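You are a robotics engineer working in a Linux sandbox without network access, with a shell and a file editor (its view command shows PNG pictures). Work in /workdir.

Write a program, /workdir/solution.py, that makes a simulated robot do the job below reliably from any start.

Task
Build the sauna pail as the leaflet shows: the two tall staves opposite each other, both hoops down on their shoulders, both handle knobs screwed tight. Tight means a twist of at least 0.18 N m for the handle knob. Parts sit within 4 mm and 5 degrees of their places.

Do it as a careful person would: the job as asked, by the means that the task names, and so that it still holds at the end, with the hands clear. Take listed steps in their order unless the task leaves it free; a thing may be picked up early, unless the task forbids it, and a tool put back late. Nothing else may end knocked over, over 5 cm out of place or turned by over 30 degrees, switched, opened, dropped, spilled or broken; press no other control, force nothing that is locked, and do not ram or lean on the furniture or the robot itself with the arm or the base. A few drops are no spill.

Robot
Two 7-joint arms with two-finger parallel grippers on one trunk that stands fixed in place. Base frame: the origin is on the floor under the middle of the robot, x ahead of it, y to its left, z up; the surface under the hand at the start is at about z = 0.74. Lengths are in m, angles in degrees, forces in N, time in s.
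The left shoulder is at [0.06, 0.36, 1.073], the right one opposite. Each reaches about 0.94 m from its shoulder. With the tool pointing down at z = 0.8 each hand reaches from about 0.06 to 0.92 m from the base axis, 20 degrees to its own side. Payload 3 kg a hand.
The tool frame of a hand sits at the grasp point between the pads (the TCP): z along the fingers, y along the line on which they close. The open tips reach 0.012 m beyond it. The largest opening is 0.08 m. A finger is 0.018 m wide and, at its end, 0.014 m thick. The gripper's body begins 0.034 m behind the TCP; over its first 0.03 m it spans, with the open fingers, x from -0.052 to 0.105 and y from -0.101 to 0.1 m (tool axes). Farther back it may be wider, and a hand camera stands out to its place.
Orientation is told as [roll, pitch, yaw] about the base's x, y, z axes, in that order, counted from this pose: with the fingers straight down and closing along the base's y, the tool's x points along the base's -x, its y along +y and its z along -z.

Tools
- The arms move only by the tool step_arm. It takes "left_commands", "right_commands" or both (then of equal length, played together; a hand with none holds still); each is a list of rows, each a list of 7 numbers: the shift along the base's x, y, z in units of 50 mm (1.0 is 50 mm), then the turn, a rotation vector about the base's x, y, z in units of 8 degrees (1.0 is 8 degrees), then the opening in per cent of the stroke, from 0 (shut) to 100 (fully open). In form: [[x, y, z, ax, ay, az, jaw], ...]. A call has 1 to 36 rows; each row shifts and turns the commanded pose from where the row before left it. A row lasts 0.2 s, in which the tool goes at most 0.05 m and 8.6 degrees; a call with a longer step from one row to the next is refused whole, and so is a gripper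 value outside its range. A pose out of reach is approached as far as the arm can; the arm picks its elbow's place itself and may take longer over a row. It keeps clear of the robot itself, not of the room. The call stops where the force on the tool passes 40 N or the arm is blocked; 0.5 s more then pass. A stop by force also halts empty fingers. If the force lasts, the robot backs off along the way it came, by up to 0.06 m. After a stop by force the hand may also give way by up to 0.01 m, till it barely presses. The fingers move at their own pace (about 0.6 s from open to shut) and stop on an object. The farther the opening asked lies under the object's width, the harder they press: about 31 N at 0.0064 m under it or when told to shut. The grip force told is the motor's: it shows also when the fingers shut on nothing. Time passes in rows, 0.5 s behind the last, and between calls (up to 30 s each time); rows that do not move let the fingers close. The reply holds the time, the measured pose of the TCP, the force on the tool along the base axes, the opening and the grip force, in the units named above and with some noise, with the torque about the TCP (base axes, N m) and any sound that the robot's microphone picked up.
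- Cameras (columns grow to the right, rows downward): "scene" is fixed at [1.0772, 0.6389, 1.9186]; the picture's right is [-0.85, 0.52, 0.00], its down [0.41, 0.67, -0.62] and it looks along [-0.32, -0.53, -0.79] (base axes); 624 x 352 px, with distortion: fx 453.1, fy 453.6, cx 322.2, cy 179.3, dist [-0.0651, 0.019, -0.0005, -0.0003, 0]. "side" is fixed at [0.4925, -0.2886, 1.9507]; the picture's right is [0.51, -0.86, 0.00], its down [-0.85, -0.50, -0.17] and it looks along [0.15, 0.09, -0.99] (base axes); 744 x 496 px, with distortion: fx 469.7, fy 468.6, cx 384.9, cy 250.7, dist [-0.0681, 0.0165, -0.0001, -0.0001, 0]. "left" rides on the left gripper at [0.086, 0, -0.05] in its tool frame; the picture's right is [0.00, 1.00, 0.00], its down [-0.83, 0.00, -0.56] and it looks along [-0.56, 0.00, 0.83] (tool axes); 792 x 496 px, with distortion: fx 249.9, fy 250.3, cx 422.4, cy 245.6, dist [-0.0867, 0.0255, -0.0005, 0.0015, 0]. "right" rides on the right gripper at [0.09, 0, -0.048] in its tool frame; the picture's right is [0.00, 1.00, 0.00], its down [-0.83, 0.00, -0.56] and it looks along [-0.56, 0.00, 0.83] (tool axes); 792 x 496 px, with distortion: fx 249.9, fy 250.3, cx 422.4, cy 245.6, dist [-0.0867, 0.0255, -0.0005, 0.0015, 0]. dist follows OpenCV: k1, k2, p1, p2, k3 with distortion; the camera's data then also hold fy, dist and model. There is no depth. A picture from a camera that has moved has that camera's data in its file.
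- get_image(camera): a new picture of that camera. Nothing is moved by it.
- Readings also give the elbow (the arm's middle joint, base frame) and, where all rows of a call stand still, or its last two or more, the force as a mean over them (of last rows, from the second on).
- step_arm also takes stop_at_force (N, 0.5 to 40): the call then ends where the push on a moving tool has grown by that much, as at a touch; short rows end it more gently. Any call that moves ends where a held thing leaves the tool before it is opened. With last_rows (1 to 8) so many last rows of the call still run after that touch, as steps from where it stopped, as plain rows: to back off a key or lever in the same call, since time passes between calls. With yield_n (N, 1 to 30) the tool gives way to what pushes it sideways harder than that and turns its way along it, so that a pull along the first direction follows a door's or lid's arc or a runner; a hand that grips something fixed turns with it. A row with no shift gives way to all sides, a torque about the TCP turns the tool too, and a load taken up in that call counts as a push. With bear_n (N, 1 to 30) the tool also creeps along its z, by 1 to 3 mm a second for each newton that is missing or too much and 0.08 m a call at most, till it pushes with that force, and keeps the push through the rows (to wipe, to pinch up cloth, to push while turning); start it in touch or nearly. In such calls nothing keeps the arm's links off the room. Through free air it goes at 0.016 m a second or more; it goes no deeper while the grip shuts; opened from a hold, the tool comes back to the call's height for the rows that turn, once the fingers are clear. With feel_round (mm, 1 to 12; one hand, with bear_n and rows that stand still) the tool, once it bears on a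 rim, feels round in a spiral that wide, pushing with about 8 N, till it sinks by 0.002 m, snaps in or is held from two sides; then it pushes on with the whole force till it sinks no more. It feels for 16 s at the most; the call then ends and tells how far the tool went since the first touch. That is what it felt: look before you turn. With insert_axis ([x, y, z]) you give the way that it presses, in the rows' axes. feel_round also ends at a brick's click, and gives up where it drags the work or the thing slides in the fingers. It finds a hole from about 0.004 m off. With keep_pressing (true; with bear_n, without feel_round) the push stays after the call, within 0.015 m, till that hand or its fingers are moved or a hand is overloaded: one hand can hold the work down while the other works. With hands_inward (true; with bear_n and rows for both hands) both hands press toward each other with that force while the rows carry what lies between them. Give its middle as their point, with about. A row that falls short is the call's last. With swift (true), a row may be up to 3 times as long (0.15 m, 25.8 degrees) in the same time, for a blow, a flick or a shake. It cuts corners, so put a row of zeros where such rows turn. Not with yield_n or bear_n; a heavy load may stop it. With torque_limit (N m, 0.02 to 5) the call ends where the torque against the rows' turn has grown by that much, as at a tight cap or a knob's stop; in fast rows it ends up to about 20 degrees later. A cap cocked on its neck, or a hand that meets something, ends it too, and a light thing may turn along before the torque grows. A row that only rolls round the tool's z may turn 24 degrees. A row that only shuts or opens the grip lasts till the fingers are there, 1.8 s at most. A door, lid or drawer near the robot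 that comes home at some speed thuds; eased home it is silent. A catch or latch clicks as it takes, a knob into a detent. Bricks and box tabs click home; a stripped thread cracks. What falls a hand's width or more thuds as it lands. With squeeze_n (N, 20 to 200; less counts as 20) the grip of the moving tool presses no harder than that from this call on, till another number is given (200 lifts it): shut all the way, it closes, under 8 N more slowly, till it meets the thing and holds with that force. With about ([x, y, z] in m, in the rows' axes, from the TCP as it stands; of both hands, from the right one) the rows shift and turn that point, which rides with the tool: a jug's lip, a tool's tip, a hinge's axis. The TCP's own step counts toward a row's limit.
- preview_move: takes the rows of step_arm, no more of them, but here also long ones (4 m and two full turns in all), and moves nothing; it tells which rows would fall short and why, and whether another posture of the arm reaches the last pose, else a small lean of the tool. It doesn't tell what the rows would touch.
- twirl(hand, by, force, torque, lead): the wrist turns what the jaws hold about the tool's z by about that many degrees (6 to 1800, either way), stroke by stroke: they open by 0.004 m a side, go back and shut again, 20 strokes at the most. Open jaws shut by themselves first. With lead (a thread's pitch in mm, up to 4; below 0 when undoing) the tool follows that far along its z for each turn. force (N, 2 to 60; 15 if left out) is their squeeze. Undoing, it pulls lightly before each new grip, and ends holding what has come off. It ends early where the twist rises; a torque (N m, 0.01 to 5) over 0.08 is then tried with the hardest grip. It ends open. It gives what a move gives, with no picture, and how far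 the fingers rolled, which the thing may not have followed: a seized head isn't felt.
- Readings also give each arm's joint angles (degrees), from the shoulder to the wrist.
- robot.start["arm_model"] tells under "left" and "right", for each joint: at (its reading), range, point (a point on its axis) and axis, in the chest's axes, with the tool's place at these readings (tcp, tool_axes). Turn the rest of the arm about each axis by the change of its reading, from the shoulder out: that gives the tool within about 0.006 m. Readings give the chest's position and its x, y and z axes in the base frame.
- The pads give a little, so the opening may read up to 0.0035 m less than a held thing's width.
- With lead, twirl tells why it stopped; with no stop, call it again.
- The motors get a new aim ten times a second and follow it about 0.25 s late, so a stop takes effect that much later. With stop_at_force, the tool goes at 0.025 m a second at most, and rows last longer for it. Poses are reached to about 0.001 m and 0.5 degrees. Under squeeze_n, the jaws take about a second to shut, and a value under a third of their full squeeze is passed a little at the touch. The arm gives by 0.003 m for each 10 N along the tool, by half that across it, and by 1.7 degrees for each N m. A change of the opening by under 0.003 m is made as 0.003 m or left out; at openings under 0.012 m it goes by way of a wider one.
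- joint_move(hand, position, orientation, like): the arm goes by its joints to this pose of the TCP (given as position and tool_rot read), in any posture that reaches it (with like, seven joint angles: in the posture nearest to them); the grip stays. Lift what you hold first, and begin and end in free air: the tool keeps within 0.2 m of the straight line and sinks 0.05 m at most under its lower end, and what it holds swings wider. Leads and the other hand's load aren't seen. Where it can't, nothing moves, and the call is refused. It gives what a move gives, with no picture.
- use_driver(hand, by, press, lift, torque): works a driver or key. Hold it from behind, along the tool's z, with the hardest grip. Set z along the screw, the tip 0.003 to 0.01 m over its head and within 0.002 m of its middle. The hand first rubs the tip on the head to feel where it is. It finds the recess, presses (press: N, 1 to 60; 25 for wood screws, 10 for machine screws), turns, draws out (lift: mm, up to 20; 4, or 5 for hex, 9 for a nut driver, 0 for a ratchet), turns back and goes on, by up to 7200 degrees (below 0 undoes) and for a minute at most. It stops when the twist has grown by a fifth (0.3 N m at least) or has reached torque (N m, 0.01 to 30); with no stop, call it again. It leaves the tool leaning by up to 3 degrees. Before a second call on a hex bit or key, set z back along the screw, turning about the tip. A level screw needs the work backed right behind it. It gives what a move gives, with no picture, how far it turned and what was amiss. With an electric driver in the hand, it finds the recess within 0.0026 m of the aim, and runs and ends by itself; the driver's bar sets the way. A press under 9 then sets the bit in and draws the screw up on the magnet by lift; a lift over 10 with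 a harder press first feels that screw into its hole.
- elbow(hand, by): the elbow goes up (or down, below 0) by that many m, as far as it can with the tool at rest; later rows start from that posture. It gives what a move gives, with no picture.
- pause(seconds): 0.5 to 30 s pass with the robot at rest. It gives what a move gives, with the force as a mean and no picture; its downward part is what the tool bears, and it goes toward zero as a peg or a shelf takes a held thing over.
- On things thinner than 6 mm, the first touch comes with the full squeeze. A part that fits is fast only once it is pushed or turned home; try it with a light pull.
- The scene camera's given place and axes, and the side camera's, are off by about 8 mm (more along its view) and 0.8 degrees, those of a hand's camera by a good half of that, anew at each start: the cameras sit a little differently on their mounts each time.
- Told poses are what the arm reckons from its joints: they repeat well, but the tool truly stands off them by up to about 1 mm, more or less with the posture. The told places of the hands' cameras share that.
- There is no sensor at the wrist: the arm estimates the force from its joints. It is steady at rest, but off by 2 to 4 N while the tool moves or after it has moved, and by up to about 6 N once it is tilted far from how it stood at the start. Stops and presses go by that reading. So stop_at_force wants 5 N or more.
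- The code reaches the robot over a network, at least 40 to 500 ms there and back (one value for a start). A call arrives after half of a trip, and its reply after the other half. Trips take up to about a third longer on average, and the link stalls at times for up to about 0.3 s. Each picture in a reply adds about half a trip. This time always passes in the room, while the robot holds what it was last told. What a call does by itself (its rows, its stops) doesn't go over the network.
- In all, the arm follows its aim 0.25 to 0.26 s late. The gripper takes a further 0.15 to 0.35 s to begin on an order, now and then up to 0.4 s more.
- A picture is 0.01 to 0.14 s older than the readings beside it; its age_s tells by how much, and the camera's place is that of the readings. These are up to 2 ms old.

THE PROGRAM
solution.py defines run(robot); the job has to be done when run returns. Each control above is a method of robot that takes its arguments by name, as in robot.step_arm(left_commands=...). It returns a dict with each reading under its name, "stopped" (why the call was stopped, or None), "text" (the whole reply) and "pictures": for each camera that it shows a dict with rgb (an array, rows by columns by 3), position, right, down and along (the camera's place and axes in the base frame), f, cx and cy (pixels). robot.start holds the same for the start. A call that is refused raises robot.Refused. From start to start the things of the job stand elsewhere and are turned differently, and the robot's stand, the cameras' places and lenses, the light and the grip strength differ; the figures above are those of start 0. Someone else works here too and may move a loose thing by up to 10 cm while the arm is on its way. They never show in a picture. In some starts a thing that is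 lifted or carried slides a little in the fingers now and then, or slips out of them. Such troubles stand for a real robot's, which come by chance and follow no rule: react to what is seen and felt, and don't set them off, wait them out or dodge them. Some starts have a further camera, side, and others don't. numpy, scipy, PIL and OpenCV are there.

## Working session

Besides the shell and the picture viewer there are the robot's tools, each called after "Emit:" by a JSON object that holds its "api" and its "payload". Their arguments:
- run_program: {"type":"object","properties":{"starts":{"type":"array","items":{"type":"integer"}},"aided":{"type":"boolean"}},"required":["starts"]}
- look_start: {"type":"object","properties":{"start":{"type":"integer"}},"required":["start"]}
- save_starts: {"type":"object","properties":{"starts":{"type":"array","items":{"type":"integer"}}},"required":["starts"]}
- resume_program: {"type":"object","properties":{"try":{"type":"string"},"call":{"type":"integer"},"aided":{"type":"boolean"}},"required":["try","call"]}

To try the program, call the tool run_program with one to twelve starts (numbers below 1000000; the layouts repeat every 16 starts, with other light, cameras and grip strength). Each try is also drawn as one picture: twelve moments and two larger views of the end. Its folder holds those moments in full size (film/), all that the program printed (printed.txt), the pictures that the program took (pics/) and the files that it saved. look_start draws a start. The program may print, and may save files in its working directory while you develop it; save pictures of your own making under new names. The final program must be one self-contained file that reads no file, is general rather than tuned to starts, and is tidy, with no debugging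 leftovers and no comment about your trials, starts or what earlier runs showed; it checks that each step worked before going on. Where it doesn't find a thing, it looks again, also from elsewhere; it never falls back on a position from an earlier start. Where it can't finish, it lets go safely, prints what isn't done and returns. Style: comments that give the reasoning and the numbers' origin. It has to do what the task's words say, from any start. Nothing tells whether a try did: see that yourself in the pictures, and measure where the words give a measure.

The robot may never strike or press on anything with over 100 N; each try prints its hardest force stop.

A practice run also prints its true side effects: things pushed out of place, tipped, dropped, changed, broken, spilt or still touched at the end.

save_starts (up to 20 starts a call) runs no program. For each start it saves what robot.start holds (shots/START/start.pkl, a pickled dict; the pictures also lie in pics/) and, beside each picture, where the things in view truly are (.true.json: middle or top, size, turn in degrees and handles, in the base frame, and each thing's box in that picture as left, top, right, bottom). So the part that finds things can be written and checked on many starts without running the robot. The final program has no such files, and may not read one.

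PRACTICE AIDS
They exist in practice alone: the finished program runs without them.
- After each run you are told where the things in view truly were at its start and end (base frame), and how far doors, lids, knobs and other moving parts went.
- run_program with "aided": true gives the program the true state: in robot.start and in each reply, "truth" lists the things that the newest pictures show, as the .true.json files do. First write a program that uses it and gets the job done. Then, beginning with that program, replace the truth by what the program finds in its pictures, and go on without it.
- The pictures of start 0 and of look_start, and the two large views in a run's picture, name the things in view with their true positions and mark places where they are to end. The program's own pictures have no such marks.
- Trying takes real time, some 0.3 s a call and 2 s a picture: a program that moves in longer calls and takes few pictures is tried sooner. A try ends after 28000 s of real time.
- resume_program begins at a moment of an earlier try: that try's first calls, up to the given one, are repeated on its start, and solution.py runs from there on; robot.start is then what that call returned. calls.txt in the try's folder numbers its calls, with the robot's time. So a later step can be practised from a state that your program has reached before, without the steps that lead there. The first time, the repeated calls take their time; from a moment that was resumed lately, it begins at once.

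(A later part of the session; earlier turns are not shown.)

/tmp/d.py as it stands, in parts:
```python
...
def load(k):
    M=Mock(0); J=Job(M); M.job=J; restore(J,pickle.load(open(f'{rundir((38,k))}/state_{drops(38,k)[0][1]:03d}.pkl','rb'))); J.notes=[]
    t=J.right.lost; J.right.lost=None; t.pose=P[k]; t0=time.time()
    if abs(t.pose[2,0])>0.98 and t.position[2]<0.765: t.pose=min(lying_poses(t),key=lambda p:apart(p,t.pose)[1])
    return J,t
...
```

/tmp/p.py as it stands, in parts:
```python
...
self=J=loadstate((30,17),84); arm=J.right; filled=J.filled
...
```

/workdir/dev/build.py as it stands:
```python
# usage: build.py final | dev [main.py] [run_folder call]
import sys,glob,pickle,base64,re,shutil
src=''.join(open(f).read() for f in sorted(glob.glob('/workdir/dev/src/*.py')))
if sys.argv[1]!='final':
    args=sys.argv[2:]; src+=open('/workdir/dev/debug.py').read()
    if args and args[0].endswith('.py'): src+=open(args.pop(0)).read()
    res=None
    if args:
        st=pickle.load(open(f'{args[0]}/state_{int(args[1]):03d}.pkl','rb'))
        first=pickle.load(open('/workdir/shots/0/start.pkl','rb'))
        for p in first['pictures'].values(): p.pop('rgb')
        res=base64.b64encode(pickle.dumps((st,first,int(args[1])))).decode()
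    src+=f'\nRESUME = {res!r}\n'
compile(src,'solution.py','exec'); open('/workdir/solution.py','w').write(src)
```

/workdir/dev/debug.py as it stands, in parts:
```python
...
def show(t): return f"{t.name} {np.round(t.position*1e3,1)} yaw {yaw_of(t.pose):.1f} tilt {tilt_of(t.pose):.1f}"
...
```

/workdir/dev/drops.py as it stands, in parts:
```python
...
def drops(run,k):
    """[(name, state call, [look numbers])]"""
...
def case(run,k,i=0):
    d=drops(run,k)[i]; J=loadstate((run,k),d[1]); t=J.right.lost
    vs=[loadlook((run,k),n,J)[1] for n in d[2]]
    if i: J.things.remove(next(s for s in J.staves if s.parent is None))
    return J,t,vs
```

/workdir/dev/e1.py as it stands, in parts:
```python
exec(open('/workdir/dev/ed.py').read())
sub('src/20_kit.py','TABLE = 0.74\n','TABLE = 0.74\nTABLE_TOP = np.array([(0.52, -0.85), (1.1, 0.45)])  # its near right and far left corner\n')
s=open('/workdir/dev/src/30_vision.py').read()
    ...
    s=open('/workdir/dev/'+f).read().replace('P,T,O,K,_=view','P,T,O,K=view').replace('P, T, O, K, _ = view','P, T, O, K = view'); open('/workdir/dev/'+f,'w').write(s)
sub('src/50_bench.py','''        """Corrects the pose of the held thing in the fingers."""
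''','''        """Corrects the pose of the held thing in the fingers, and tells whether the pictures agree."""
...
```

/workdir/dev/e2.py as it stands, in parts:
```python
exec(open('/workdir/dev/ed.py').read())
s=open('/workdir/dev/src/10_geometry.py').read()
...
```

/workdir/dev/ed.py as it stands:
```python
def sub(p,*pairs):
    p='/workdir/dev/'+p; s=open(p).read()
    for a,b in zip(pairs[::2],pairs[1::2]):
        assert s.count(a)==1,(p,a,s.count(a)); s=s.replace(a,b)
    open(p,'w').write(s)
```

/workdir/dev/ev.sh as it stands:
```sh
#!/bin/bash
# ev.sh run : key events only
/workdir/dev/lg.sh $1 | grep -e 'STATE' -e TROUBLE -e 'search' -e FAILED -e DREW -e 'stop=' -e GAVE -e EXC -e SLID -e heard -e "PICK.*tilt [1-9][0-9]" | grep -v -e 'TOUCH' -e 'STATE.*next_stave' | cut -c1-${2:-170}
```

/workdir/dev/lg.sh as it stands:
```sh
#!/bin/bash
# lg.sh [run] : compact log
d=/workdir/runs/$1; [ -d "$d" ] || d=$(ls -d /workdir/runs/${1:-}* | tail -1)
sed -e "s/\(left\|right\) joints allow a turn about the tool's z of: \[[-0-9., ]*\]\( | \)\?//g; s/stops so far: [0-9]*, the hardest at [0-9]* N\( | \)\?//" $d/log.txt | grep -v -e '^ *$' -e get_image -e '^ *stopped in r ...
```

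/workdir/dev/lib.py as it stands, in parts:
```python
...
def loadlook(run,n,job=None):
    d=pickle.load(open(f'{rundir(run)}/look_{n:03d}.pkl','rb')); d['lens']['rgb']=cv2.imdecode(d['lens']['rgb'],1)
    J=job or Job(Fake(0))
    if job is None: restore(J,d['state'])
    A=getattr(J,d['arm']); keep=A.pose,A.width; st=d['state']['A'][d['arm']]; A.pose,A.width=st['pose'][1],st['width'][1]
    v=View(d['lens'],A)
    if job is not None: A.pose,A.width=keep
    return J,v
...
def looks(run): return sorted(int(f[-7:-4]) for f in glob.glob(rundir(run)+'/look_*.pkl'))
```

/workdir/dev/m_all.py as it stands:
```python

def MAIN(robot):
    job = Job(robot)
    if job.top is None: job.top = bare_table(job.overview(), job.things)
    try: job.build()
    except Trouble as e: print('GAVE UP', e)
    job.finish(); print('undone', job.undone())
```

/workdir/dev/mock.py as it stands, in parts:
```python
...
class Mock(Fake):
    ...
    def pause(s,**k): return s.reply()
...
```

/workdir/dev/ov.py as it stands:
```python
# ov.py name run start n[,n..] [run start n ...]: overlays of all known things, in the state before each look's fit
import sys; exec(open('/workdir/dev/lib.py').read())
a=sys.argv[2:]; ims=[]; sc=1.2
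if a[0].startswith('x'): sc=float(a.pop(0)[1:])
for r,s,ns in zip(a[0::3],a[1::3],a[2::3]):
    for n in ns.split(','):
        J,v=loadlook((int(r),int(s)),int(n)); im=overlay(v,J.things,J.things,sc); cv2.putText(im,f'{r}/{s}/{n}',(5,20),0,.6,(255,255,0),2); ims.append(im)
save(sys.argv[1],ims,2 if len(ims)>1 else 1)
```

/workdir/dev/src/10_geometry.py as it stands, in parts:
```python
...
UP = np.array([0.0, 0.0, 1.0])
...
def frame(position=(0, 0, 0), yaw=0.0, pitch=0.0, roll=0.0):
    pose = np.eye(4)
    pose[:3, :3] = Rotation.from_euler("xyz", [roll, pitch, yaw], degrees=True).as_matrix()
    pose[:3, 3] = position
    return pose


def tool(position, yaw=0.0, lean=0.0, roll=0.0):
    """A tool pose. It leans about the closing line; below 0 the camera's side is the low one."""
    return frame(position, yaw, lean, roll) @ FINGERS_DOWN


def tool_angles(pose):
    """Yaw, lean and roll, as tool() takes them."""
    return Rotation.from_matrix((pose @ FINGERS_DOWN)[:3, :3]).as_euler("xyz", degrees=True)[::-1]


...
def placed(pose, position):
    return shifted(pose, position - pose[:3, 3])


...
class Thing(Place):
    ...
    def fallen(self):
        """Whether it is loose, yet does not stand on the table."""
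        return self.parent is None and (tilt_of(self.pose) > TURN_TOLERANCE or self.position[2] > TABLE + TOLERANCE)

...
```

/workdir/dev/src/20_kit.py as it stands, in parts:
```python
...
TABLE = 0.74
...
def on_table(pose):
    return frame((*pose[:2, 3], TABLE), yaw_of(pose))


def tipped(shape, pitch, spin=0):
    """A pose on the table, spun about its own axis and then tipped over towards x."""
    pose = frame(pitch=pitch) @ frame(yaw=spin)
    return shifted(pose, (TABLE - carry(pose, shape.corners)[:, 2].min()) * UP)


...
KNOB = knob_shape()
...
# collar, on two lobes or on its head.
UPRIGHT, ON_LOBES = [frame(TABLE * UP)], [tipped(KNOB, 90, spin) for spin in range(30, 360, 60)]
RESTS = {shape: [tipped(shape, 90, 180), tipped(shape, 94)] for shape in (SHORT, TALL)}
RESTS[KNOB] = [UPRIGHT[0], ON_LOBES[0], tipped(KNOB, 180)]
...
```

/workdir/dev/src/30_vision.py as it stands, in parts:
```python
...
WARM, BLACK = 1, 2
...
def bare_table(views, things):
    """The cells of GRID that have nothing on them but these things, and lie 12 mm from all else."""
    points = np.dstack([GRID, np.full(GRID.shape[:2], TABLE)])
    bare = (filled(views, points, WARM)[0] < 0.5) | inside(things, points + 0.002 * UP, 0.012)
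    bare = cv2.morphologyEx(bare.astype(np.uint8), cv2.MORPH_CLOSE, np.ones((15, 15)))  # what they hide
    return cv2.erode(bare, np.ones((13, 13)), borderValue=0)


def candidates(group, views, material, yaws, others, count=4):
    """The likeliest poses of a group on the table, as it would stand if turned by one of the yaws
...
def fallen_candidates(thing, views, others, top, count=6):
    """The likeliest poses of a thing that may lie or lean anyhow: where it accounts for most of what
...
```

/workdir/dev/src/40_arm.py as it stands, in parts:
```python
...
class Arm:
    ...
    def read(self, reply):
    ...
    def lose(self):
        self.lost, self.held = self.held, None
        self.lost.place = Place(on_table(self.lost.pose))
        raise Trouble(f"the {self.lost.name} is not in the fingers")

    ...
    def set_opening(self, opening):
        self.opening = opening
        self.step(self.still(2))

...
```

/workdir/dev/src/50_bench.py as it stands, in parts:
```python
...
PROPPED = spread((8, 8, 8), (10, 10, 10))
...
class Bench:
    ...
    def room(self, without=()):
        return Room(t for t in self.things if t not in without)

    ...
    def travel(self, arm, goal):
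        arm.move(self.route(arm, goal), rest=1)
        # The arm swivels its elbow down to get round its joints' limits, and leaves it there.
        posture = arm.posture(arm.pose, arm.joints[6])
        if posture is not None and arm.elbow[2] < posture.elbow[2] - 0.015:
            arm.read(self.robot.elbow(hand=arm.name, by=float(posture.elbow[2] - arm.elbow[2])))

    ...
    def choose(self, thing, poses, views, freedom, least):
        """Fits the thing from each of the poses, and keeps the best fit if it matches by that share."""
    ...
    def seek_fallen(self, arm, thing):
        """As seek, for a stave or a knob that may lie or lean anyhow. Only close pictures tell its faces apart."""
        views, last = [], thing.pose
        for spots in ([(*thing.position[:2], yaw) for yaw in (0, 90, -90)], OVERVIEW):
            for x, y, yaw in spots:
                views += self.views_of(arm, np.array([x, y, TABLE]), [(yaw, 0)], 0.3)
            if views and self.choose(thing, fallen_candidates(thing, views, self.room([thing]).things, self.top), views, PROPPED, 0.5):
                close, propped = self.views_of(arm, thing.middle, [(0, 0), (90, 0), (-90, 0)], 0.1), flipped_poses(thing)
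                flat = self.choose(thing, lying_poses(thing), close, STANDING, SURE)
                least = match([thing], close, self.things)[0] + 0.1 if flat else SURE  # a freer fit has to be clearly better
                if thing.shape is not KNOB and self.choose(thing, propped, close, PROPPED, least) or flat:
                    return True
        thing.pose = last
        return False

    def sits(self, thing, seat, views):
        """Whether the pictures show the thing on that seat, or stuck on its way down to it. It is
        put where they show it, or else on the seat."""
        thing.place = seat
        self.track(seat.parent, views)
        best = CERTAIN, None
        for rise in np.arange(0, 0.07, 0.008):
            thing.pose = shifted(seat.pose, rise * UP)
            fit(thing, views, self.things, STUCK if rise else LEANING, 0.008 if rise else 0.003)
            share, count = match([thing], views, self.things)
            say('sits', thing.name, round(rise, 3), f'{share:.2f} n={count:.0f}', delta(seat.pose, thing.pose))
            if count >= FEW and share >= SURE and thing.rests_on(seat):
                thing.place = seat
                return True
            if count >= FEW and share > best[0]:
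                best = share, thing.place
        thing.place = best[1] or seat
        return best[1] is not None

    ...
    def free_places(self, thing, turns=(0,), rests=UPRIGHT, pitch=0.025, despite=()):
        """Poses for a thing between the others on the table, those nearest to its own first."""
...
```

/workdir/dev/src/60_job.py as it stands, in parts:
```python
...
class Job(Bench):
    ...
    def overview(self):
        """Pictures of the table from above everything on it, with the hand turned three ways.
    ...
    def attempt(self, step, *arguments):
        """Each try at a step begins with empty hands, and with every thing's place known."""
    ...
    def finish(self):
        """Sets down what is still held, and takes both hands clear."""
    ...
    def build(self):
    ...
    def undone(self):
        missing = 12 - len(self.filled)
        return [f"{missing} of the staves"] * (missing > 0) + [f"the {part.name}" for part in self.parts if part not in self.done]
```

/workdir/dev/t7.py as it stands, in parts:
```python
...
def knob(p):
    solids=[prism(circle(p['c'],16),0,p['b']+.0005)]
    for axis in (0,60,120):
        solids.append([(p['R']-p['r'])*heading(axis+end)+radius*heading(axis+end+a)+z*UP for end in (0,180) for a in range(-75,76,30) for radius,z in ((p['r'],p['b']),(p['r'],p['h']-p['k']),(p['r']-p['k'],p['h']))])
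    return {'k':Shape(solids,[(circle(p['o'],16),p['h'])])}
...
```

```bash
cd /workdir/dev; cat > /tmp/e.py <<'EOF'
exec(open('/workdir/dev/ed.py').read())
sub('src/50_bench.py',
'''            if views and self.choose(thing, fallen_candidates(thing, views, self.room([thing]).things, self.top), views, PROPPED, 0.5):
                close''',
'''            for thing.pose in self.likely_poses(thing, views) if views else []:
                close''',
'''    def sits(self, thing, seat, views):''',
'''    def likely_poses(self, thing, views):
        """Roughly where a fallen thing is. A knob covers much the same ground whichever way up it lies."""
        others = self.room([thing]).things
        if thing.shape is KNOB:
            thing.pose = on_table(thing.pose)
            return candidates([thing], views, WARM, [0], others, count=2)
        return [thing.pose] if self.choose(thing, fallen_candidates(thing, views, others, self.top), views, PROPPED, 0.5) else []

    def sits(self, thing, seat, views):''')
sub('src/20_kit.py',
'''UPRIGHT, ON_LOBES = [frame(TABLE * UP)], [tipped(KNOB, 90, spin) for spin in range(30, 360, 60)]
''','''UPRIGHT = [frame(TABLE * UP)]
ON_LOBES = [placed(tipped(KNOB, 90, spin), (TABLE + 0.016) * UP) for spin in range(30, 360, 60)]
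''')
EOF
python /tmp/e.py; cat drops.py; cat > t27.py <<'EOF'
import sys
exec(open('/workdir/dev/lib.py').read()); exec(open('/workdir/dev/drops.py').read())
def say(*a): pass
def test(run,ns,top=None):
    J,v=loadlook(run,ns[0]); t=J.right.lost or J.knobs[0]
    views=[loadlook(run,n,J)[1] for n in ns]
    print(run,ns,[np.round(p[:3,3]*1e3) for p in J.likely_poses(t,views)])
test((41,42),(366,368,370)); test((41,42),(330,332,334)); test((41,42),(330,332,334,336,338,340,342))
P=pickle.load(open('/workdir/dev/fallen.pkl','rb'))
for k in (20,29):
    d=drops(38,k); print(d, np.round(P[k],3)); ls=[n for n in looks((38,k)) if n>d[0][1]]; test((38,k),ls[:3]); test((38,k),ls[:7])
EOF
python t27.py
```

```text
import re
def drops(run,k):
    """[(name, state call, [look numbers])]"""
    out=[]; cur=None
    for l in open(rundir((run,k))+'/log.txt'):
        if 'DROPPED' in l: cur=[l.split()[2]+' '+l.split()[3],None,[]]
        elif cur and 'STATE' in l and 'dropped' in l: cur[1]=int(l.split()[2])
        elif cur and re.match(r'#\d+ get_image',l): cur[2].append(int(l[1:].split()[0]))
        elif 'VIEWS DONE' in l: out.append(cur); cur=None
    return out
TRUE={16:(.728,-.079,.748),17:(.809,.274,.75),18:(.795,.028,.748),19:(.692,-.176,.778),21:(.691,-.078,.766),23:(.745,-.076,.772),24:(.671,-.318,.748),25:(.652,-.334,.749),28:(.64,-.114,.761),29:(.713,-.195,.776)}
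def case(run,k,i=0):
    d=drops(run,k)[i]; J=loadstate((run,k),d[1]); t=J.right.lost
    vs=[loadlook((run,k),n,J)[1] for n in d[2]]
    if i: J.things.remove(next(s for s in J.staves if s.parent is None))
    return J,t,vs
(41, 42) (366, 368, 370) [array([ 616., -440.,  740.]), array([ 688., -120.,  740.])]
(41, 42) (330, 332, 334) [array([ 616., -414.,  740.]), array([ 662., -136.,  740.])]
(41, 42) (330, 332, 334, 336, 338, 340, 342) [array([ 618., -414.,  740.]), array([ 840., -192.,  740.])]Traceback (most recent call last):
  File "/workdir/dev/t27.py", line 11, in <module>
    d=drops(38,k); print(d, np.round(P[k],3)); ls=[n for n in looks((38,k)) if n>d[0][1]]; test((38,k),ls[:3]); test((38,k),ls[:7])
                                     ~^^^
KeyError: 20
```

```bash
cd /workdir/dev; python - <<'EOF'
exec(open('/workdir/dev/lib.py').read()); exec(open('/workdir/dev/drops.py').read())
def say(*a): pass
for k in (20,29):
    for i,d in enumerate(drops(38,k)):
        print(k,d)
        if 'knob' in d[0]:
            J,t,vs=case(38,k,0) if i==0 else case(38,k,i); 
            print([np.round(p[:3,3]*1e3) for p in J.likely_poses(t,vs[:3])], [np.round(p[:3,3]*1e3) for p in J.likely_poses(t,vs)], len(J.filled), [x.name for x in J.done])
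EOF
cd ..; python dev/build.py dev dev/m_all.py runs/036_start42 327
```

```text
20 ['short stave', 123, [125, 127, 130, 132, 134, 136, 138, 140]]
20 ['first knob', 147, [149, 151, 153, 155, 157, 159, 161, 163]]
[array([ 642., -332.,  740.]), array([ 796., -136.,  740.])] [array([ 642., -332.,  740.]), array([608., 276., 740.])] 6 []
29 ['short stave', 184, [186, 188, 190, 192, 194, 196, 198, 200]]
29 ['first knob', 207, [209, 211, 213, 215, 217, 219, 221, 223]]
[array([ 696., -396.,  740.]), array([ 634., -112.,  740.])] [array([ 696., -396.,  740.]), array([586., 298., 740.])] 8 []
```

Emit:
{"api": "resume_program", "payload": {"try": "036_start42", "call": 327}}

```text
start 42: the program ran to its end; ended at 1531 s after 171 calls; force stops 0; side effects: none; picture: runs/042_start42/film.png
truly, at the start (base frame, m): pail bottom middle [0.77, -0.212, 0.754], turned -104.0 degrees; tall handle stave middle [0.665, 0.218, 0.866], turned 88.0 degrees; short stave middle [0.59, -0.045, 0.819], turned 88.0 degrees; short stave middle [0.592, 0.008, 0.819], turned 88.0 degrees; short stave middle [0.594, 0.061, 0.819], turned 88.0 degrees; short stave middle [0.595, 0.114, 0.819], turned 88.0 degrees; short stave middle [0.597, 0.167, 0.819], turned 88.0 degrees; tall handle stave middle [0.663, 0.165, 0.866], turned 88.0 degrees; short stave middle [0.599, 0.22, 0.819], turned 88.0 degrees; short stave middle [0.656, -0.047, 0.819], turned 88.0 degrees; short stave middle [0.658, 0.006, 0.819], turned 88.0 degrees; short stave middle [0.66, 0.059, 0.819], turned 88.0 degrees; short stave middle [0.661, 0.112, 0.819], turned 88.0 degrees; wide hoop middle [0.848, 0.083, 0.752], turned -97.0 degrees; narrow hoop middle [0.81, -0.45, 0.747], turned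 -90.0 degrees; pail liner middle [0.627, -0.596, 0.809], turned -87.0 degrees
truly, at the end (base frame, m): pail bottom middle [0.734, -0.221, 0.754], turned -105.0 degrees; tall handle stave middle [0.653, -0.243, 0.867], turned 105.0 degrees; short stave middle [0.653, -0.199, 0.82], turned 76.0 degrees; short stave middle [0.793, -0.161, 0.82], turned -45.0 degrees; short stave middle [0.674, -0.161, 0.82], turned 45.0 degrees; short stave middle [0.712, -0.139, 0.82], turned 15.0 degrees; short stave middle [0.713, -0.302, 0.82], turned 166.0 degrees; tall handle stave middle [0.815, -0.198, 0.867], turned -74.0 degrees; short stave middle [0.675, -0.28, 0.82], turned 135.0 degrees; short stave middle [0.816, -0.242, 0.82], turned -104.0 degrees; short stave middle [0.794, -0.28, 0.82], turned -134.0 degrees; short stave middle [0.756, -0.302, 0.82], turned -165.0 degrees; short stave middle [0.756, -0.139, 0.82], turned -14.0 degrees; wide hoop middle [0.733, -0.221, 0.81], turned -75.0 degrees; narrow hoop middle [0.734, -0.221, 0.865], turned -74.0 degrees; pail liner middle [0.735, -0.221, 0.837], turned -180.0 degrees
360 the first knob is not to be found
394 the first knob is not to be found
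427 the first knob is not to be found
461 the first knob is not to be found
495 the first knob is not to be found
495 the first knob is not to be found
GAVE UP the first knob is not to be found
undone ['the first knob', 'the second knob']
calls 498 clock 1530.3 cpu 86
```

```bash
cd /workdir; dev/ev.sh 042_start42 | head -12; ls runs/042_start42/look* | head -16 | xargs -n1 basename | tr '\n' ' '
```

```text
 > STATE 327 locate 
 heard: thud | 
 > search False 0.00 n=86 first knob [662. -136. 740.] yaw 16.6 tilt 0.0
 > search False 0.00 n=116 first knob [702. 150. 740.] yaw 16.6 tilt 0.0
 > search False 0.00 n=60 first knob [840. -192. 740.] yaw 16.6 tilt 0.0
 > search False 0.00 n=0 first knob [1058. 256. 740.] yaw 16.6 tilt 0.0
 > TROUBLE the first knob is not to be found
 > STATE 360 locate 
 > search False 0.00 n=86 first knob [662. -136. 740.] yaw 16.6 tilt 0.0
 > search False 0.00 n=60 first knob [840. -186. 740.] yaw 16.6 tilt 0.0
 > search False 0.00 n=62 first knob [840. -192. 740.] yaw 16.6 tilt 0.0
 > search False 0.00 n=0 first knob [1056. 254. 740.] yaw 16.6 tilt 0.0
look_330.pkl look_332.pkl look_334.pkl look_336.pkl look_338.pkl look_340.pkl look_342.pkl look_344.pkl look_346.pkl look_348.pkl look_350.pkl look_352.pkl look_354.pkl look_356.pkl look_358.pkl look_360.pkl 
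```

```bash
cd /workdir; python dev/ov.py o x1 42 42 330,332,334,354; head -8 runs/042_start42/log.txt | cut -c1-250; head -6 runs/041_start42/log.txt | cut -c1-250
```

```text
  > STATE 327 locate 
#328 t=994.0 step_arm right rows=2 {} p=[0.7884, -0.1694, 1.022] r=[-0.2, -0.2, 15.5] F=[-1.0, -1.8, 1.8] M=[0.07, -0.22, 0.15] w=0.0504 g=0.0 q=[18, 42, -6, 64, 4, 74, -2] stop=None
    right joints allow a turn about the tool's z of: [130.0, -220.0] | heard: thud | stops so far: 1, the hardest at 40 N
#329 t=996.9 step_arm right rows=9 {} p=[0.7199, -0.3634, 1.0399] r=[0.1, -0.2, 0.1] F=[-0.8, 0.3, 3.3] M=[0.0, 0.04, 0.03] w=0.0504 g=0.1 q=[10, 21, -12, 95, 5, 64, -3] stop=None
    right joints allow a turn about the tool's z of: [130.0, -210.0] | stops so far: 1, the hardest at 40 N
  > arrived [-0.  -0.4  0.1] [-0.1 -0.2 -0.1] posture (0, 0, np.float64(0.598), array([ 0.25, -0.36,  1.34])) elbow [ 0.25 -0.34  1.34]
#330 get_image {'camera': 'right'}
#331 t=1001.8 step_arm right rows=15 {} p=[0.7201, -0.3624, 1.04] r=[0.0, 0.0, 89.8] F=[0.9, -0.2, 2.9] M=[0.09, 0.23, 0.15] w=0.0504 g=0.1 q=[2, 21, -2, 95, 1, 64, -91] stop=None
  > STATE 327 locate 
#328 t=991.9 step_arm right rows=2 {} p=[0.7202, -0.3636, 0.9511] r=[0.2, 0.1, 16.6] F=[-1.5, -0.9, 2.4] M=[-0.04, -0.22, 0.13] w=0.0497 g=0.0 q=[8, 27, -10, 100, 6, 54, -20] stop=None
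    right joints allow a turn about the tool's z of: [160.0, -200.0] | stops so far: 1, the hardest at 40 N
#329 t=994.1 step_arm right rows=6 {} p=[0.7194, -0.3628, 1.0403] r=[0.0, 0.1, -0.1] F=[0.8, -0.2, 0.8] M=[0.01, 0.2, 0.02] w=0.0497 g=0.0 q=[10, 21, -12, 95, 5, 65, -3] stop=None
    right joints allow a turn about the tool's z of: [130.0, -210.0] | stops so far: 1, the hardest at 40 N
  > arrived [ 0.5  0.2 -0.3] [-0.   0.1  0.1] posture (0, 0, np.float64(0.598), array([ 0.25, -0.36,  1.34])) elbow [ 0.25 -0.34  1.34]
```

View /workdir/v/o.png

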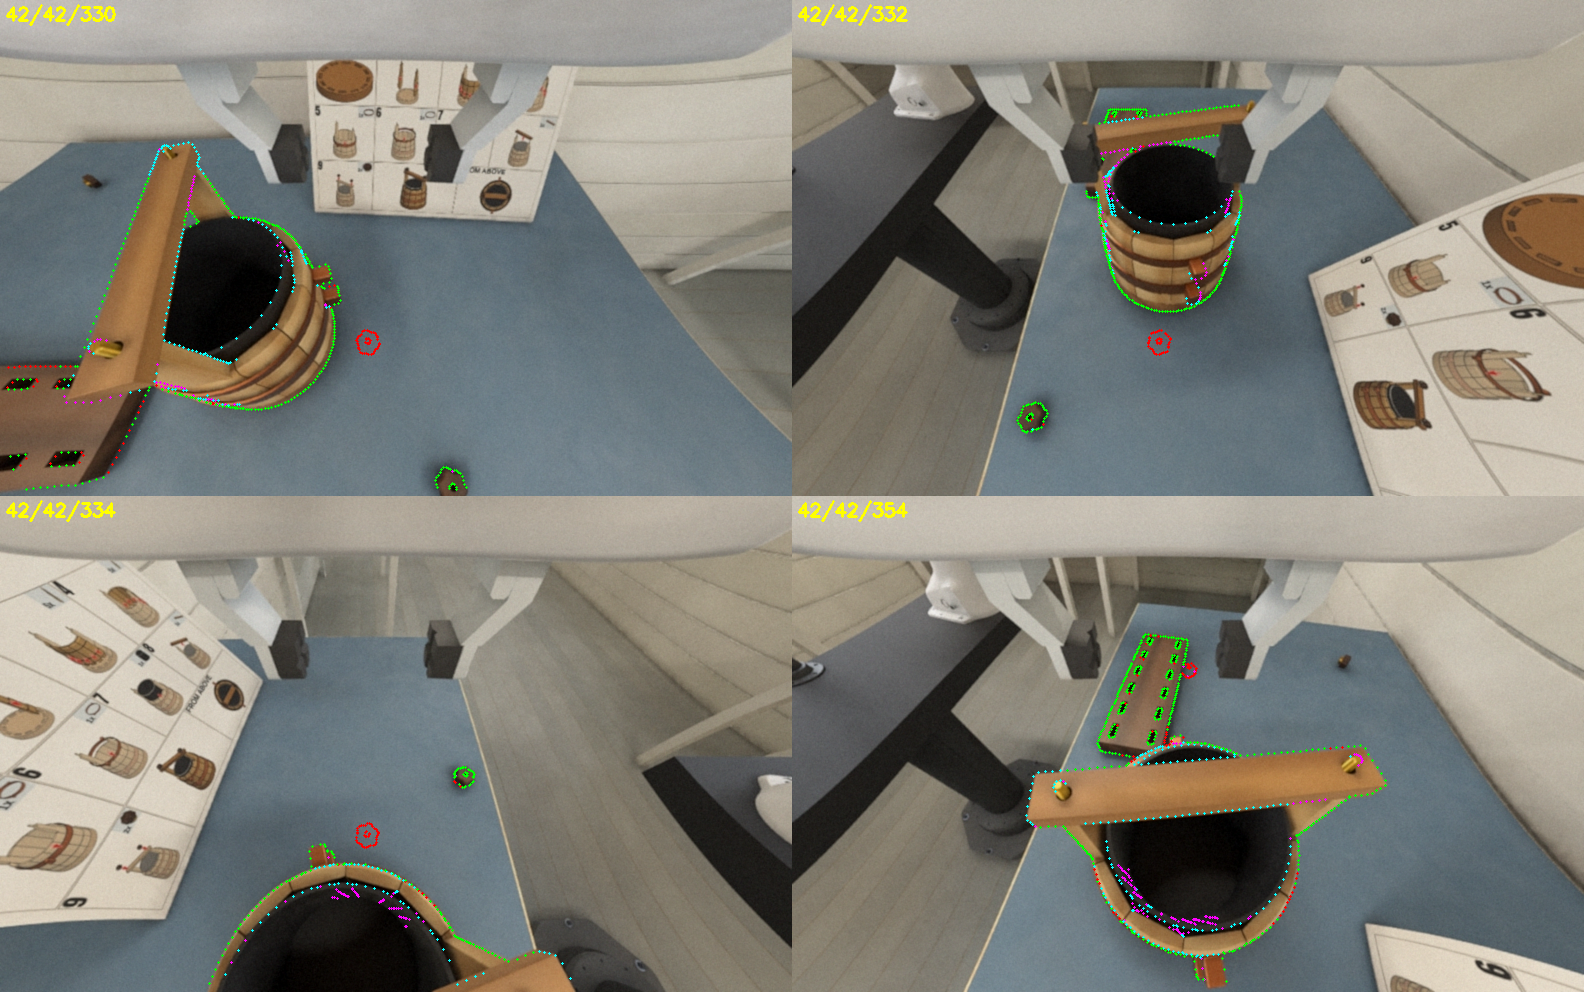

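```bash
cd /workdir; python dev/build.py dev dev/m_all.py runs/041_start42 378
```

```text
(no output)
```

Emit:
{"api": "resume_program", "payload": {"try": "041_start42", "call": 378}}

```text
start 42: the program ran to its end; ended at 1605 s after 150 calls; force stops 0; side effects: none; picture: runs/043_start42/film.png
truly, at the start (base frame, m): pail bottom middle [0.77, -0.212, 0.754], turned -104.0 degrees; tall handle stave middle [0.665, 0.218, 0.866], turned 88.0 degrees; short stave middle [0.59, -0.045, 0.819], turned 88.0 degrees; short stave middle [0.592, 0.008, 0.819], turned 88.0 degrees; short stave middle [0.594, 0.061, 0.819], turned 88.0 degrees; short stave middle [0.595, 0.114, 0.819], turned 88.0 degrees; short stave middle [0.597, 0.167, 0.819], turned 88.0 degrees; tall handle stave middle [0.663, 0.165, 0.866], turned 88.0 degrees; short stave middle [0.599, 0.22, 0.819], turned 88.0 degrees; short stave middle [0.656, -0.047, 0.819], turned 88.0 degrees; short stave middle [0.658, 0.006, 0.819], turned 88.0 degrees; short stave middle [0.66, 0.059, 0.819], turned 88.0 degrees; short stave middle [0.661, 0.112, 0.819], turned 88.0 degrees; wide hoop middle [0.848, 0.083, 0.752], turned -97.0 degrees; narrow hoop middle [0.81, -0.45, 0.747], turned -90.0 degrees; pail liner middle [0.627, -0.596, 0.809], turned -87.0 degrees
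truly, at the end (base frame, m): pail bottom middle [0.734, -0.221, 0.754], turned -105.0 degrees; tall handle stave middle [0.653, -0.243, 0.867], turned 105.0 degrees; short stave middle [0.653, -0.199, 0.82], turned 76.0 degrees; short stave middle [0.793, -0.161, 0.82], turned -45.0 degrees; short stave middle [0.674, -0.161, 0.82], turned 45.0 degrees; short stave middle [0.712, -0.139, 0.82], turned 15.0 degrees; short stave middle [0.713, -0.302, 0.82], turned 166.0 degrees; tall handle stave middle [0.815, -0.198, 0.867], turned -74.0 degrees; short stave middle [0.675, -0.28, 0.82], turned 135.0 degrees; short stave middle [0.816, -0.242, 0.82], turned -104.0 degrees; short stave middle [0.794, -0.28, 0.82], turned -134.0 degrees; short stave middle [0.756, -0.302, 0.82], turned -165.0 degrees; short stave middle [0.756, -0.139, 0.82], turned -14.0 degrees; wide hoop middle [0.733, -0.221, 0.81], turned -75.0 degrees; narrow hoop middle [0.734, -0.221, 0.865], turned -74.0 degrees; pail liner middle [0.735, -0.221, 0.837], turned -180.0 degrees
380 the right arm fell short
418 the first knob is not where it was
453 the first knob is not where it was
489 the first knob is not where it was
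525 the first knob is not where it was
525 the first knob is not where it was
GAVE UP the first knob is not where it was
undone ['the first knob', 'the second knob']
calls 528 clock 1605.2 cpu 71
```

```bash
cd /workdir; dev/lg.sh 043_start42 | head -16 | cut -c1-200;  ls runs/043_start42/look* | head -12 | xargs -n1 basename | tr '\n' ' '; sed -n 325,332p runs/041_start42/calls.txt | cut -c1-150; sed -n 375,380p runs/041_start42/calls.txt | cut -c1-150; head -3 runs/041_start42/calls.txt | cut -c1-150; wc -l runs/041_start42/calls.txt
```

```text
 > STATE 378 set_knob first knob
 > PICK right first knob [623.8 -435. 754.4] yaw -65.7 tilt 90.0 [150. 55. 0.] [-0.008 0.005 0.019]
#379 t=1149.1 right rows=18 p=[0.6976, -0.4619, 0.8666] r=[30.9, -17.5, -40.0] F=[-1.7, 0.0, 3.0] w=0.0461 g=0.0
#380 t=1152.3 right rows=11 p=[0.7889, -0.4803, 0.9293] r=[30.8, -17.4, -39.9] F=[-1.8, 1.2, 2.7] w=0.0461 g=0.1
 > TROUBLE the right arm fell short
 > STATE 380 set_knob first knob
 > PICK right first knob [623.8 -435. 754.4] yaw -65.7 tilt 90.0 [150. 55. 0.] [-0.008 0.005 0.019]
#381 t=1157.0 right rows=16 p=[0.6063, -0.4425, 0.803] r=[0.1, -35.1, 24.5] F=[-1.7, 0.2, 3.4] w=0.0461 g=0.1
#382 t=1159.1 elbow right rows=0 {'by': 0.16501395449743494} p=[0.6067, -0.4426, 0.8034] r=[0.1, -35.1, 24.5] F=[-1.5, 0.2, 3.0] w=0.0461 g=0.0
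 > arrived [-0. 0.1 -0.2] [-0.2 -0.1 -0.2] posture (22, 5, (0.459), ([0.28, -0.49, 1.27])) elbow [0.28 -0.23 1.27]
 > track first knob FAILED 0.00 n=48 moved [0. 0. 0.] [0. 0. 0.] -> first knob [623.8 -435. 754.4] yaw -65.7 tilt 90.0
#384 t=1162.8 right rows=9 p=[0.6225, -0.4344, 1.0396] r=[0.0, -0.4, -0.2] F=[-0.3, -0.3, 1.4] w=0.0461 g=0.1
#385 t=1164.8 elbow right rows=0 {'by': 0.06688004090740773} p=[0.6228, -0.4346, 1.0398] r=[-0.1, -0.2, -0.2] F=[-1.5, -0.6, 1.4] w=0.0461 g=0.2
 > arrived [1. 0.4 0.2] [0.1 -0.2 0.2] posture (-8, 1, (0.511), ([0.17, -0.37, 1.38])) elbow [0.18 -0.33 1.38]
#387 t=1169.6 right rows=15 p=[0.6243, -0.4348, 1.0397] r=[0.0, 0.0, 90.1] F=[-1.9, -0.1, 2.4] w=0.0461 g=0.0
 > arrived [-0.2 -0.5 0.3] [0. 0. -0.1] posture (-98, 1, (0.511), ([0.17, -0.37, 1.38])) elbow [0.18 -0.34 1.38]
look_383.pkl look_386.pkl look_388.pkl look_391.pkl look_393.pkl look_395.pkl look_398.pkl look_400.pkl look_402.pkl look_404.pkl look_406.pkl look_408.pkl 325 983.7 s step_arm
326 984.3 s get_image
327 989.8 s step_arm
328 991.9 s step_arm
329 994.1 s step_arm
330 994.7 s get_image
331 999.0 s step_arm
332 999.5 s get_image
375 1139.1 s step_arm
376 1139.6 s get_image
377 1143.9 s step_arm
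378 1144.4 s get_image
379 1159.9 s step_arm
380 1160.4 s get_image
1 1.8 s step_arm
2 3.8 s step_arm
3 7.5 s step_arm
448 runs/041_start42/calls.txt
```

```bash
cd /workdir; for d in runs/036_*; do echo $(basename $d) $(grep -c TROUBLE $d/log.txt) $(grep -c SLID $d/log.txt) $(grep -h 'STATE.*set_knob first' $d/log.txt | head -1); done; cat > dev/m_knobdrop.py <<'EOF'

def MAIN(robot):
    job = Job(robot); knob = job.knobs[0]; arm = job.right; rng = np.random.default_rng(SEED)
    job.top = bare_table(job.overview(), job.things); home = knob.pose
    try:
        for k in range(4):
            arm, seat = job.attempt(job.fetch, knob)
            spots = [p for p in itertools.islice(job.free_places(knob), 200) if p[0, 3] > 0.62 and p[1, 3] > -0.65 and p[0, 3] < 0.8]
            p = spots[rng.integers(min(40, len(spots)))]
            job.travel(arm, tool(p[:3, 3] + (0.1 + 0.05 * rng.random()) * UP, tool_angles(arm.pose)[0], -20))
            arm.set_opening(0.05); robot.pause(seconds=2)
            with suppress(Trouble): arm.lose()
            say('DROPPED'); job.attempt(job.make_room, knob); print('after drop', k, show(knob), TAP.n)
        job.build()
    except Trouble as e: print('GAVE UP', e)
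    job.finish(); print('undone', job.undone())
SEED = 1
EOF
```

```text
036_start26 2 1 > STATE 328 set_knob first knob
036_start27 7 1
036_start30 0 0 > STATE 327 set_knob first knob
036_start31 0 0 > STATE 307 set_knob first knob
036_start37 0 0 > STATE 331 set_knob first knob
036_start38 2 0 > STATE 310 set_knob first knob
036_start39 1 0 > STATE 309 set_knob first knob
036_start40 1 0 > STATE 291 set_knob first knob
036_start41 1 0 > STATE 301 set_knob first knob
036_start42 11 0 > STATE 320 set_knob first knob
036_start43 0 0 > STATE 288 set_knob first knob
036_start44 9 2 > STATE 339 set_knob first knob
```

```bash
cd /workdir; python dev/build.py dev dev/m_knobdrop.py runs/036_start31 307
```

```text
(no output)
```

Emit:
{"api": "resume_program", "payload": {"try": "036_start31", "call": 307}}

```text
start 31: the program ran to its end; ended at 1224 s after 127 calls; force stops 0; side effects: none; picture: runs/044_start31/film.png
truly, at the start (base frame, m): pail bottom middle [0.729, -0.217, 0.754], turned -90.0 degrees; tall handle stave middle [0.629, 0.23, 0.866], turned 95.0 degrees; short stave middle [0.584, -0.04, 0.819], turned 95.0 degrees; short stave middle [0.58, 0.013, 0.819], turned 95.0 degrees; short stave middle [0.576, 0.066, 0.819], turned 95.0 degrees; short stave middle [0.572, 0.119, 0.819], turned 95.0 degrees; short stave middle [0.567, 0.172, 0.819], turned 95.0 degrees; tall handle stave middle [0.633, 0.177, 0.866], turned 95.0 degrees; short stave middle [0.563, 0.224, 0.819], turned 95.0 degrees; short stave middle [0.65, -0.034, 0.819], turned 95.0 degrees; short stave middle [0.646, 0.018, 0.819], turned 95.0 degrees; short stave middle [0.642, 0.071, 0.819], turned 95.0 degrees; short stave middle [0.637, 0.124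, 0.819], turned 95.0 degrees; wide hoop middle [0.857, 0.065, 0.752], turned -122.0 degrees; narrow hoop middle [0.81, -0.45, 0.747], turned -90.0 degrees; pail liner middle [0.623, -0.593, 0.809], turned -79.0 degrees
truly, at the end (base frame, m): pail bottom middle [0.73, -0.206, 0.754], turned -91.0 degrees; tall handle stave middle [0.657, -0.247, 0.867], turned 120.0 degrees; short stave middle [0.815, -0.207, 0.82], turned -90.0 degrees; short stave middle [0.688, -0.278, 0.82], turned 150.0 degrees; short stave middle [0.73, -0.29, 0.82], turned 179.0 degrees; short stave middle [0.772, -0.279, 0.82], turned -151.0 degrees; short stave middle [0.658, -0.163, 0.82], turned 59.0 degrees; tall handle stave middle [0.804, -0.165, 0.867], turned -60.0 degrees; short stave middle [0.773, -0.134, 0.82], turned -31.0 degrees; short stave middle [0.646, -0.205, 0.82], turned 89.0 degrees; short stave middle [0.803, -0.249, 0.82], turned -121.0 degrees; short stave middle [0.731, -0.122, 0.821], turned -1.0 degrees; short stave middle [0.689, -0.133, 0.82], turned 29.0 degrees; wide hoop middle [0.731, -0.206, 0.81], turned 120.0 degrees; narrow hoop middle [0.73, -0.205, 0.865], turned -61.0 degrees; pail liner middle [0.73, -0.207, 0.837], turned -4.0 degrees
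324 the first knob is not in the fingers
341 the first knob is not in the fingers
358 the first knob is not in the fingers
375 the first knob is not in the fingers
392 the first knob is not in the fingers
431 the first knob is not to be found
431 the first knob is not to be found
GAVE UP the first knob is not to be found
undone ['the first knob', 'the second knob']
calls 434 clock 1224.2 cpu 410
```

```bash
cd /workdir; dev/lg.sh 044_start31 | grep -v -e arrived | sed -n 14,60p | cut -c1-190; dev/ev.sh 044_start31 | tail -22
```

```text
 heard: thud
#324 t=829.7 pause right rows=0 {'seconds': 2} p=[0.7021, -0.379, 0.8879] r=[0.0, -19.7, 106.3] F=[0.4, 1.9, -0.8] w=0.0503 g=0.1
 > TROUBLE the first knob is not in the fingers
 > DROPPED
 > STATE 324 locate 
#325 t=830.7 right rows=2 p=[0.7021, -0.379, 0.8879] r=[0.0, -19.7, 106.3] F=[0.4, 1.9, -0.8] w=0.0503 g=0.1
#326 t=834.8 right rows=17 p=[0.7029, -0.3749, 1.0404] r=[-0.1, -0.2, 0.2] F=[1.0, 0.4, -1.7] w=0.0503 g=0.0
#328 t=838.6 right rows=15 p=[0.7012, -0.3739, 1.0404] r=[0.3, 0.2, 89.7] F=[-0.3, 0.7, -1.2] w=0.0503 g=0.0
#330 t=844.7 right rows=26 p=[0.7032, -0.3737, 1.0402] r=[0.1, 0.0, -90.0] F=[0.0, -0.2, 0.6] w=0.0503 g=0.0
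#332 t=849.9 right rows=17 p=[0.5537, -0.3804, 0.8497] r=[-0.1, 0.1, 0.2] F=[1.5, -0.2, 0.4] w=0.0503 g=0.0
#334 t=853.8 right rows=15 p=[0.6537, -0.3846, 0.8493] r=[0.2, -0.3, 90.2] F=[1.2, 0.6, -2.7] w=0.0503 g=0.0
#336 t=860.6 right rows=29 p=[0.7047, -0.3873, 0.9503] r=[-0.1, 0.1, -90.2] F=[2.6, -0.9, -0.5] w=0.0503 g=0.0
 > search True 1.00 n=118 first knob [704.4 -388.4 760.8] yaw 167.4 tilt 180.0 mid [704. -388. 751.] xup 0.0
 > PICK right first knob [704.4 -388.4 760.8] yaw 167.4 tilt 180.0 [-90. -55. 180.] [-0. -0.013 0.003]
#338 t=893.5 right rows=11 p=[0.7015, -0.4005, 0.7965] r=[0.0, 55.1, -102.5] F=[-0.1, 2.1, -0.2] w=0.0462 g=0.1
 > track first knob ok 1.00 n=34 moved [0.1 0. -0.8] [-0. -0. 1.1] -> first knob [704.3 -388.3 761.6] yaw 166.3 tilt 180.0
#340 t=896.0 right rows=8 p=[0.7014, -0.3999, 0.7586] r=[0.0, 55.1, -103.7] F=[0.0, -0.6, 0.7] w=0.0462 g=0.1
#341 t=898.1 right rows=2 p=[0.7015, -0.3999, 0.7577] r=[0.1, 55.1, -103.7] F=[-0.2, 0.0, 0.4] w=0.0 g=33.5
 > TROUBLE the first knob is not in the fingers
 > STATE 341 locate 
#342 t=899.7 right rows=2 p=[0.7015, -0.3999, 0.7576] r=[0.1, 55.1, -103.7] F=[-0.1, 0.1, 0.4] w=0.0455 g=0.0
#343 t=905.0 right rows=22 p=[0.7042, -0.3876, 1.0404] r=[0.0, -0.3, 0.0] F=[0.0, 0.7, -1.9] w=0.0455 g=0.0
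#345 t=908.8 right rows=15 p=[0.7037, -0.388, 1.0402] r=[0.1, -0.1, 90.1] F=[0.6, -0.6, 0.3] w=0.0455 g=0.1
#347 t=914.9 right rows=26 p=[0.7061, -0.3856, 1.0399] r=[0.0, 0.2, -90.0] F=[-0.3, 1.4, -1.9] w=0.0455 g=0.1
#349 t=920.1 right rows=17 p=[0.5555, -0.369, 0.8503] r=[-0.3, 0.2, -0.2] F=[0.9, 1.3, 0.8] w=0.0455 g=0.1
#351 t=924.0 right rows=15 p=[0.706, -0.3738, 0.899] r=[0.3, 0.2, 89.9] F=[0.1, 1.6, -0.9] w=0.0455 g=0.0
#353 t=930.9 right rows=29 p=[0.5571, -0.3708, 0.8508] r=[0.0, -0.1, -89.8] F=[0.8, -0.3, 0.0] w=0.0455 g=0.0
 > search True 0.99 n=124 first knob [706. -373.4 760.4] yaw -126.2 tilt 180.0 mid [706. -373. 750.] xup 0.0
 > PICK right first knob [706. -373.4 760.4] yaw -126.2 tilt 180.0 [-30. -55. 180.] [0.011 -0.007 0.003]
#355 t=963.7 right rows=10 p=[0.7039, -0.3852, 0.7953] r=[0.5, 55.2, -95.8] F=[-0.1, 1.2, -0.6] w=0.0455 g=0.1
 > track first knob ok 0.97 n=34 moved [0.1 0.1 -0.9] [0. -0. 0.4] -> first knob [705.8 -373.4 761.3] yaw -126.6 tilt 180.0
#357 t=966.1 right rows=8 p=[0.7041, -0.3856, 0.7584] r=[-0.1, 54.9, -96.8] F=[0.5, 1.9, 0.8] w=0.0455 g=0.1
#358 t=967.7 right rows=2 p=[0.7042, -0.3855, 0.7584] r=[-0.1, 54.9, -96.8] F=[0.5, 1.8, 0.5] w=0.0 g=33.1
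 > TROUBLE the first knob is not in the fingers
 > STATE 358 locate 
#359 t=969.3 right rows=2 p=[0.7042, -0.3855, 0.7584] r=[-0.1, 54.9, -96.8] F=[0.5, 1.8, 0.5] w=0.0457 g=0.0
#360 t=974.4 right rows=21 p=[0.7054, -0.3726, 1.0394] r=[-0.3, 0.1, 0.0] F=[-0.6, -0.4, -0.5] w=0.0457 g=0.1
#362 t=978.2 right rows=15 p=[0.7053, -0.3725, 1.0403] r=[0.1, -0.1, 90.1] F=[1.1, -1.2, -1.4] w=0.0457 g=0.0
#364 t=984.3 right rows=26 p=[0.7076, -0.3724, 1.0405] r=[0.1, 0.2, -90.1] F=[-0.1, 0.4, -1.2] w=0.0457 g=0.0
#366 t=989.4 right rows=17 p=[0.5578, -0.3466, 0.8495] r=[0.2, -0.1, -0.1] F=[1.1, 0.6, -0.1] w=0.0457 g=0.0
#368 t=994.5 right rows=21 p=[0.7075, -0.344, 1.0007] r=[-0.3, -0.1, 90.0] F=[1.9, 0.0, -0.6] w=0.0457 g=0.0
#370 t=1001.4 right rows=29 p=[0.5602, -0.3468, 0.8494] r=[0.1, 0.1, -89.9] F=[1.6, 0.5, -1.1] w=0.0457 g=0.1
 > search True 0.95 n=122 first knob [707.5 -344.9 760.7] yaw 169.4 tilt 180.0 mid [708. -345. 751.] xup -0.0
 > PICK right first knob [707.5 -344.9 760.7] yaw 169.4 tilt 180.0 [-90. -55. 180.] [-0. -0.013 0.003]
#372 t=1034.7 right rows=13 p=[0.7049, -0.3561, 0.7952] r=[0.0, 55.1, -100.6] F=[-1.1, 0.5, 0.5] w=0.0457 g=0.0
 > track first knob ok 0.94 n=34 moved [0.1 0.1 -0.9] [-0. -0. 1.] -> first knob [707.5 -344.8 761.6] yaw 168.4 tilt 180.0
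#374 t=1037.1 right rows=8 p=[0.7044, -0.3574, 0.7594] r=[0.0, 55.1, -101.4] F=[1.1, 0.8, 1.1] w=0.0457 g=0.1
 > TROUBLE the first knob is not in the fingers
 > STATE 341 locate 
 > search True 0.99 n=124 first knob [706. -373.4 760.4] yaw -126.2 tilt 180.0 mid [706. -373. 750.] xup 0.0
 > PICK right first knob [706. -373.4 760.4] yaw -126.2 tilt 180.0 [-30. -55. 180.] [0.011 -0.007 0.003]
 > TROUBLE the first knob is not in the fingers
 > STATE 358 locate 
 > search True 0.95 n=122 first knob [707.5 -344.9 760.7] yaw 169.4 tilt 180.0 mid [708. -345. 751.] xup -0.0
 > PICK right first knob [707.5 -344.9 760.7] yaw 169.4 tilt 180.0 [-90. -55. 180.] [-0. -0.013 0.003]
 > TROUBLE the first knob is not in the fingers
 > STATE 375 locate 
 > search True 1.00 n=60 first knob [711.4 -325.7 760.6] yaw 4.9 tilt 180.0 mid [711. -326. 751.] xup -0.0
 > PICK right first knob [711.4 -325.7 760.6] yaw 4.9 tilt 180.0 [90. -55. 180.] [0. 0.013 0.003]
 > TROUBLE the first knob is not in the fingers
 > STATE 392 locate 
 > search False 0.34 n=67 first knob [708. -318. 740.] yaw 11.8 tilt 0.0
 > search False 0.02 n=111 first knob [656. -134. 740.] yaw 11.8 tilt 0.0
 > search False 0.01 n=75 first knob [838. -180. 740.] yaw 11.8 tilt 0.0
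 > search False 0.18 n=69 first knob [706. -320. 740.] yaw 11.8 tilt 0.0
 > TROUBLE the first knob is not to be found
 > TROUBLE the first knob is not to be found
 > STATE 431 finish 
 > STATE 434 end
```

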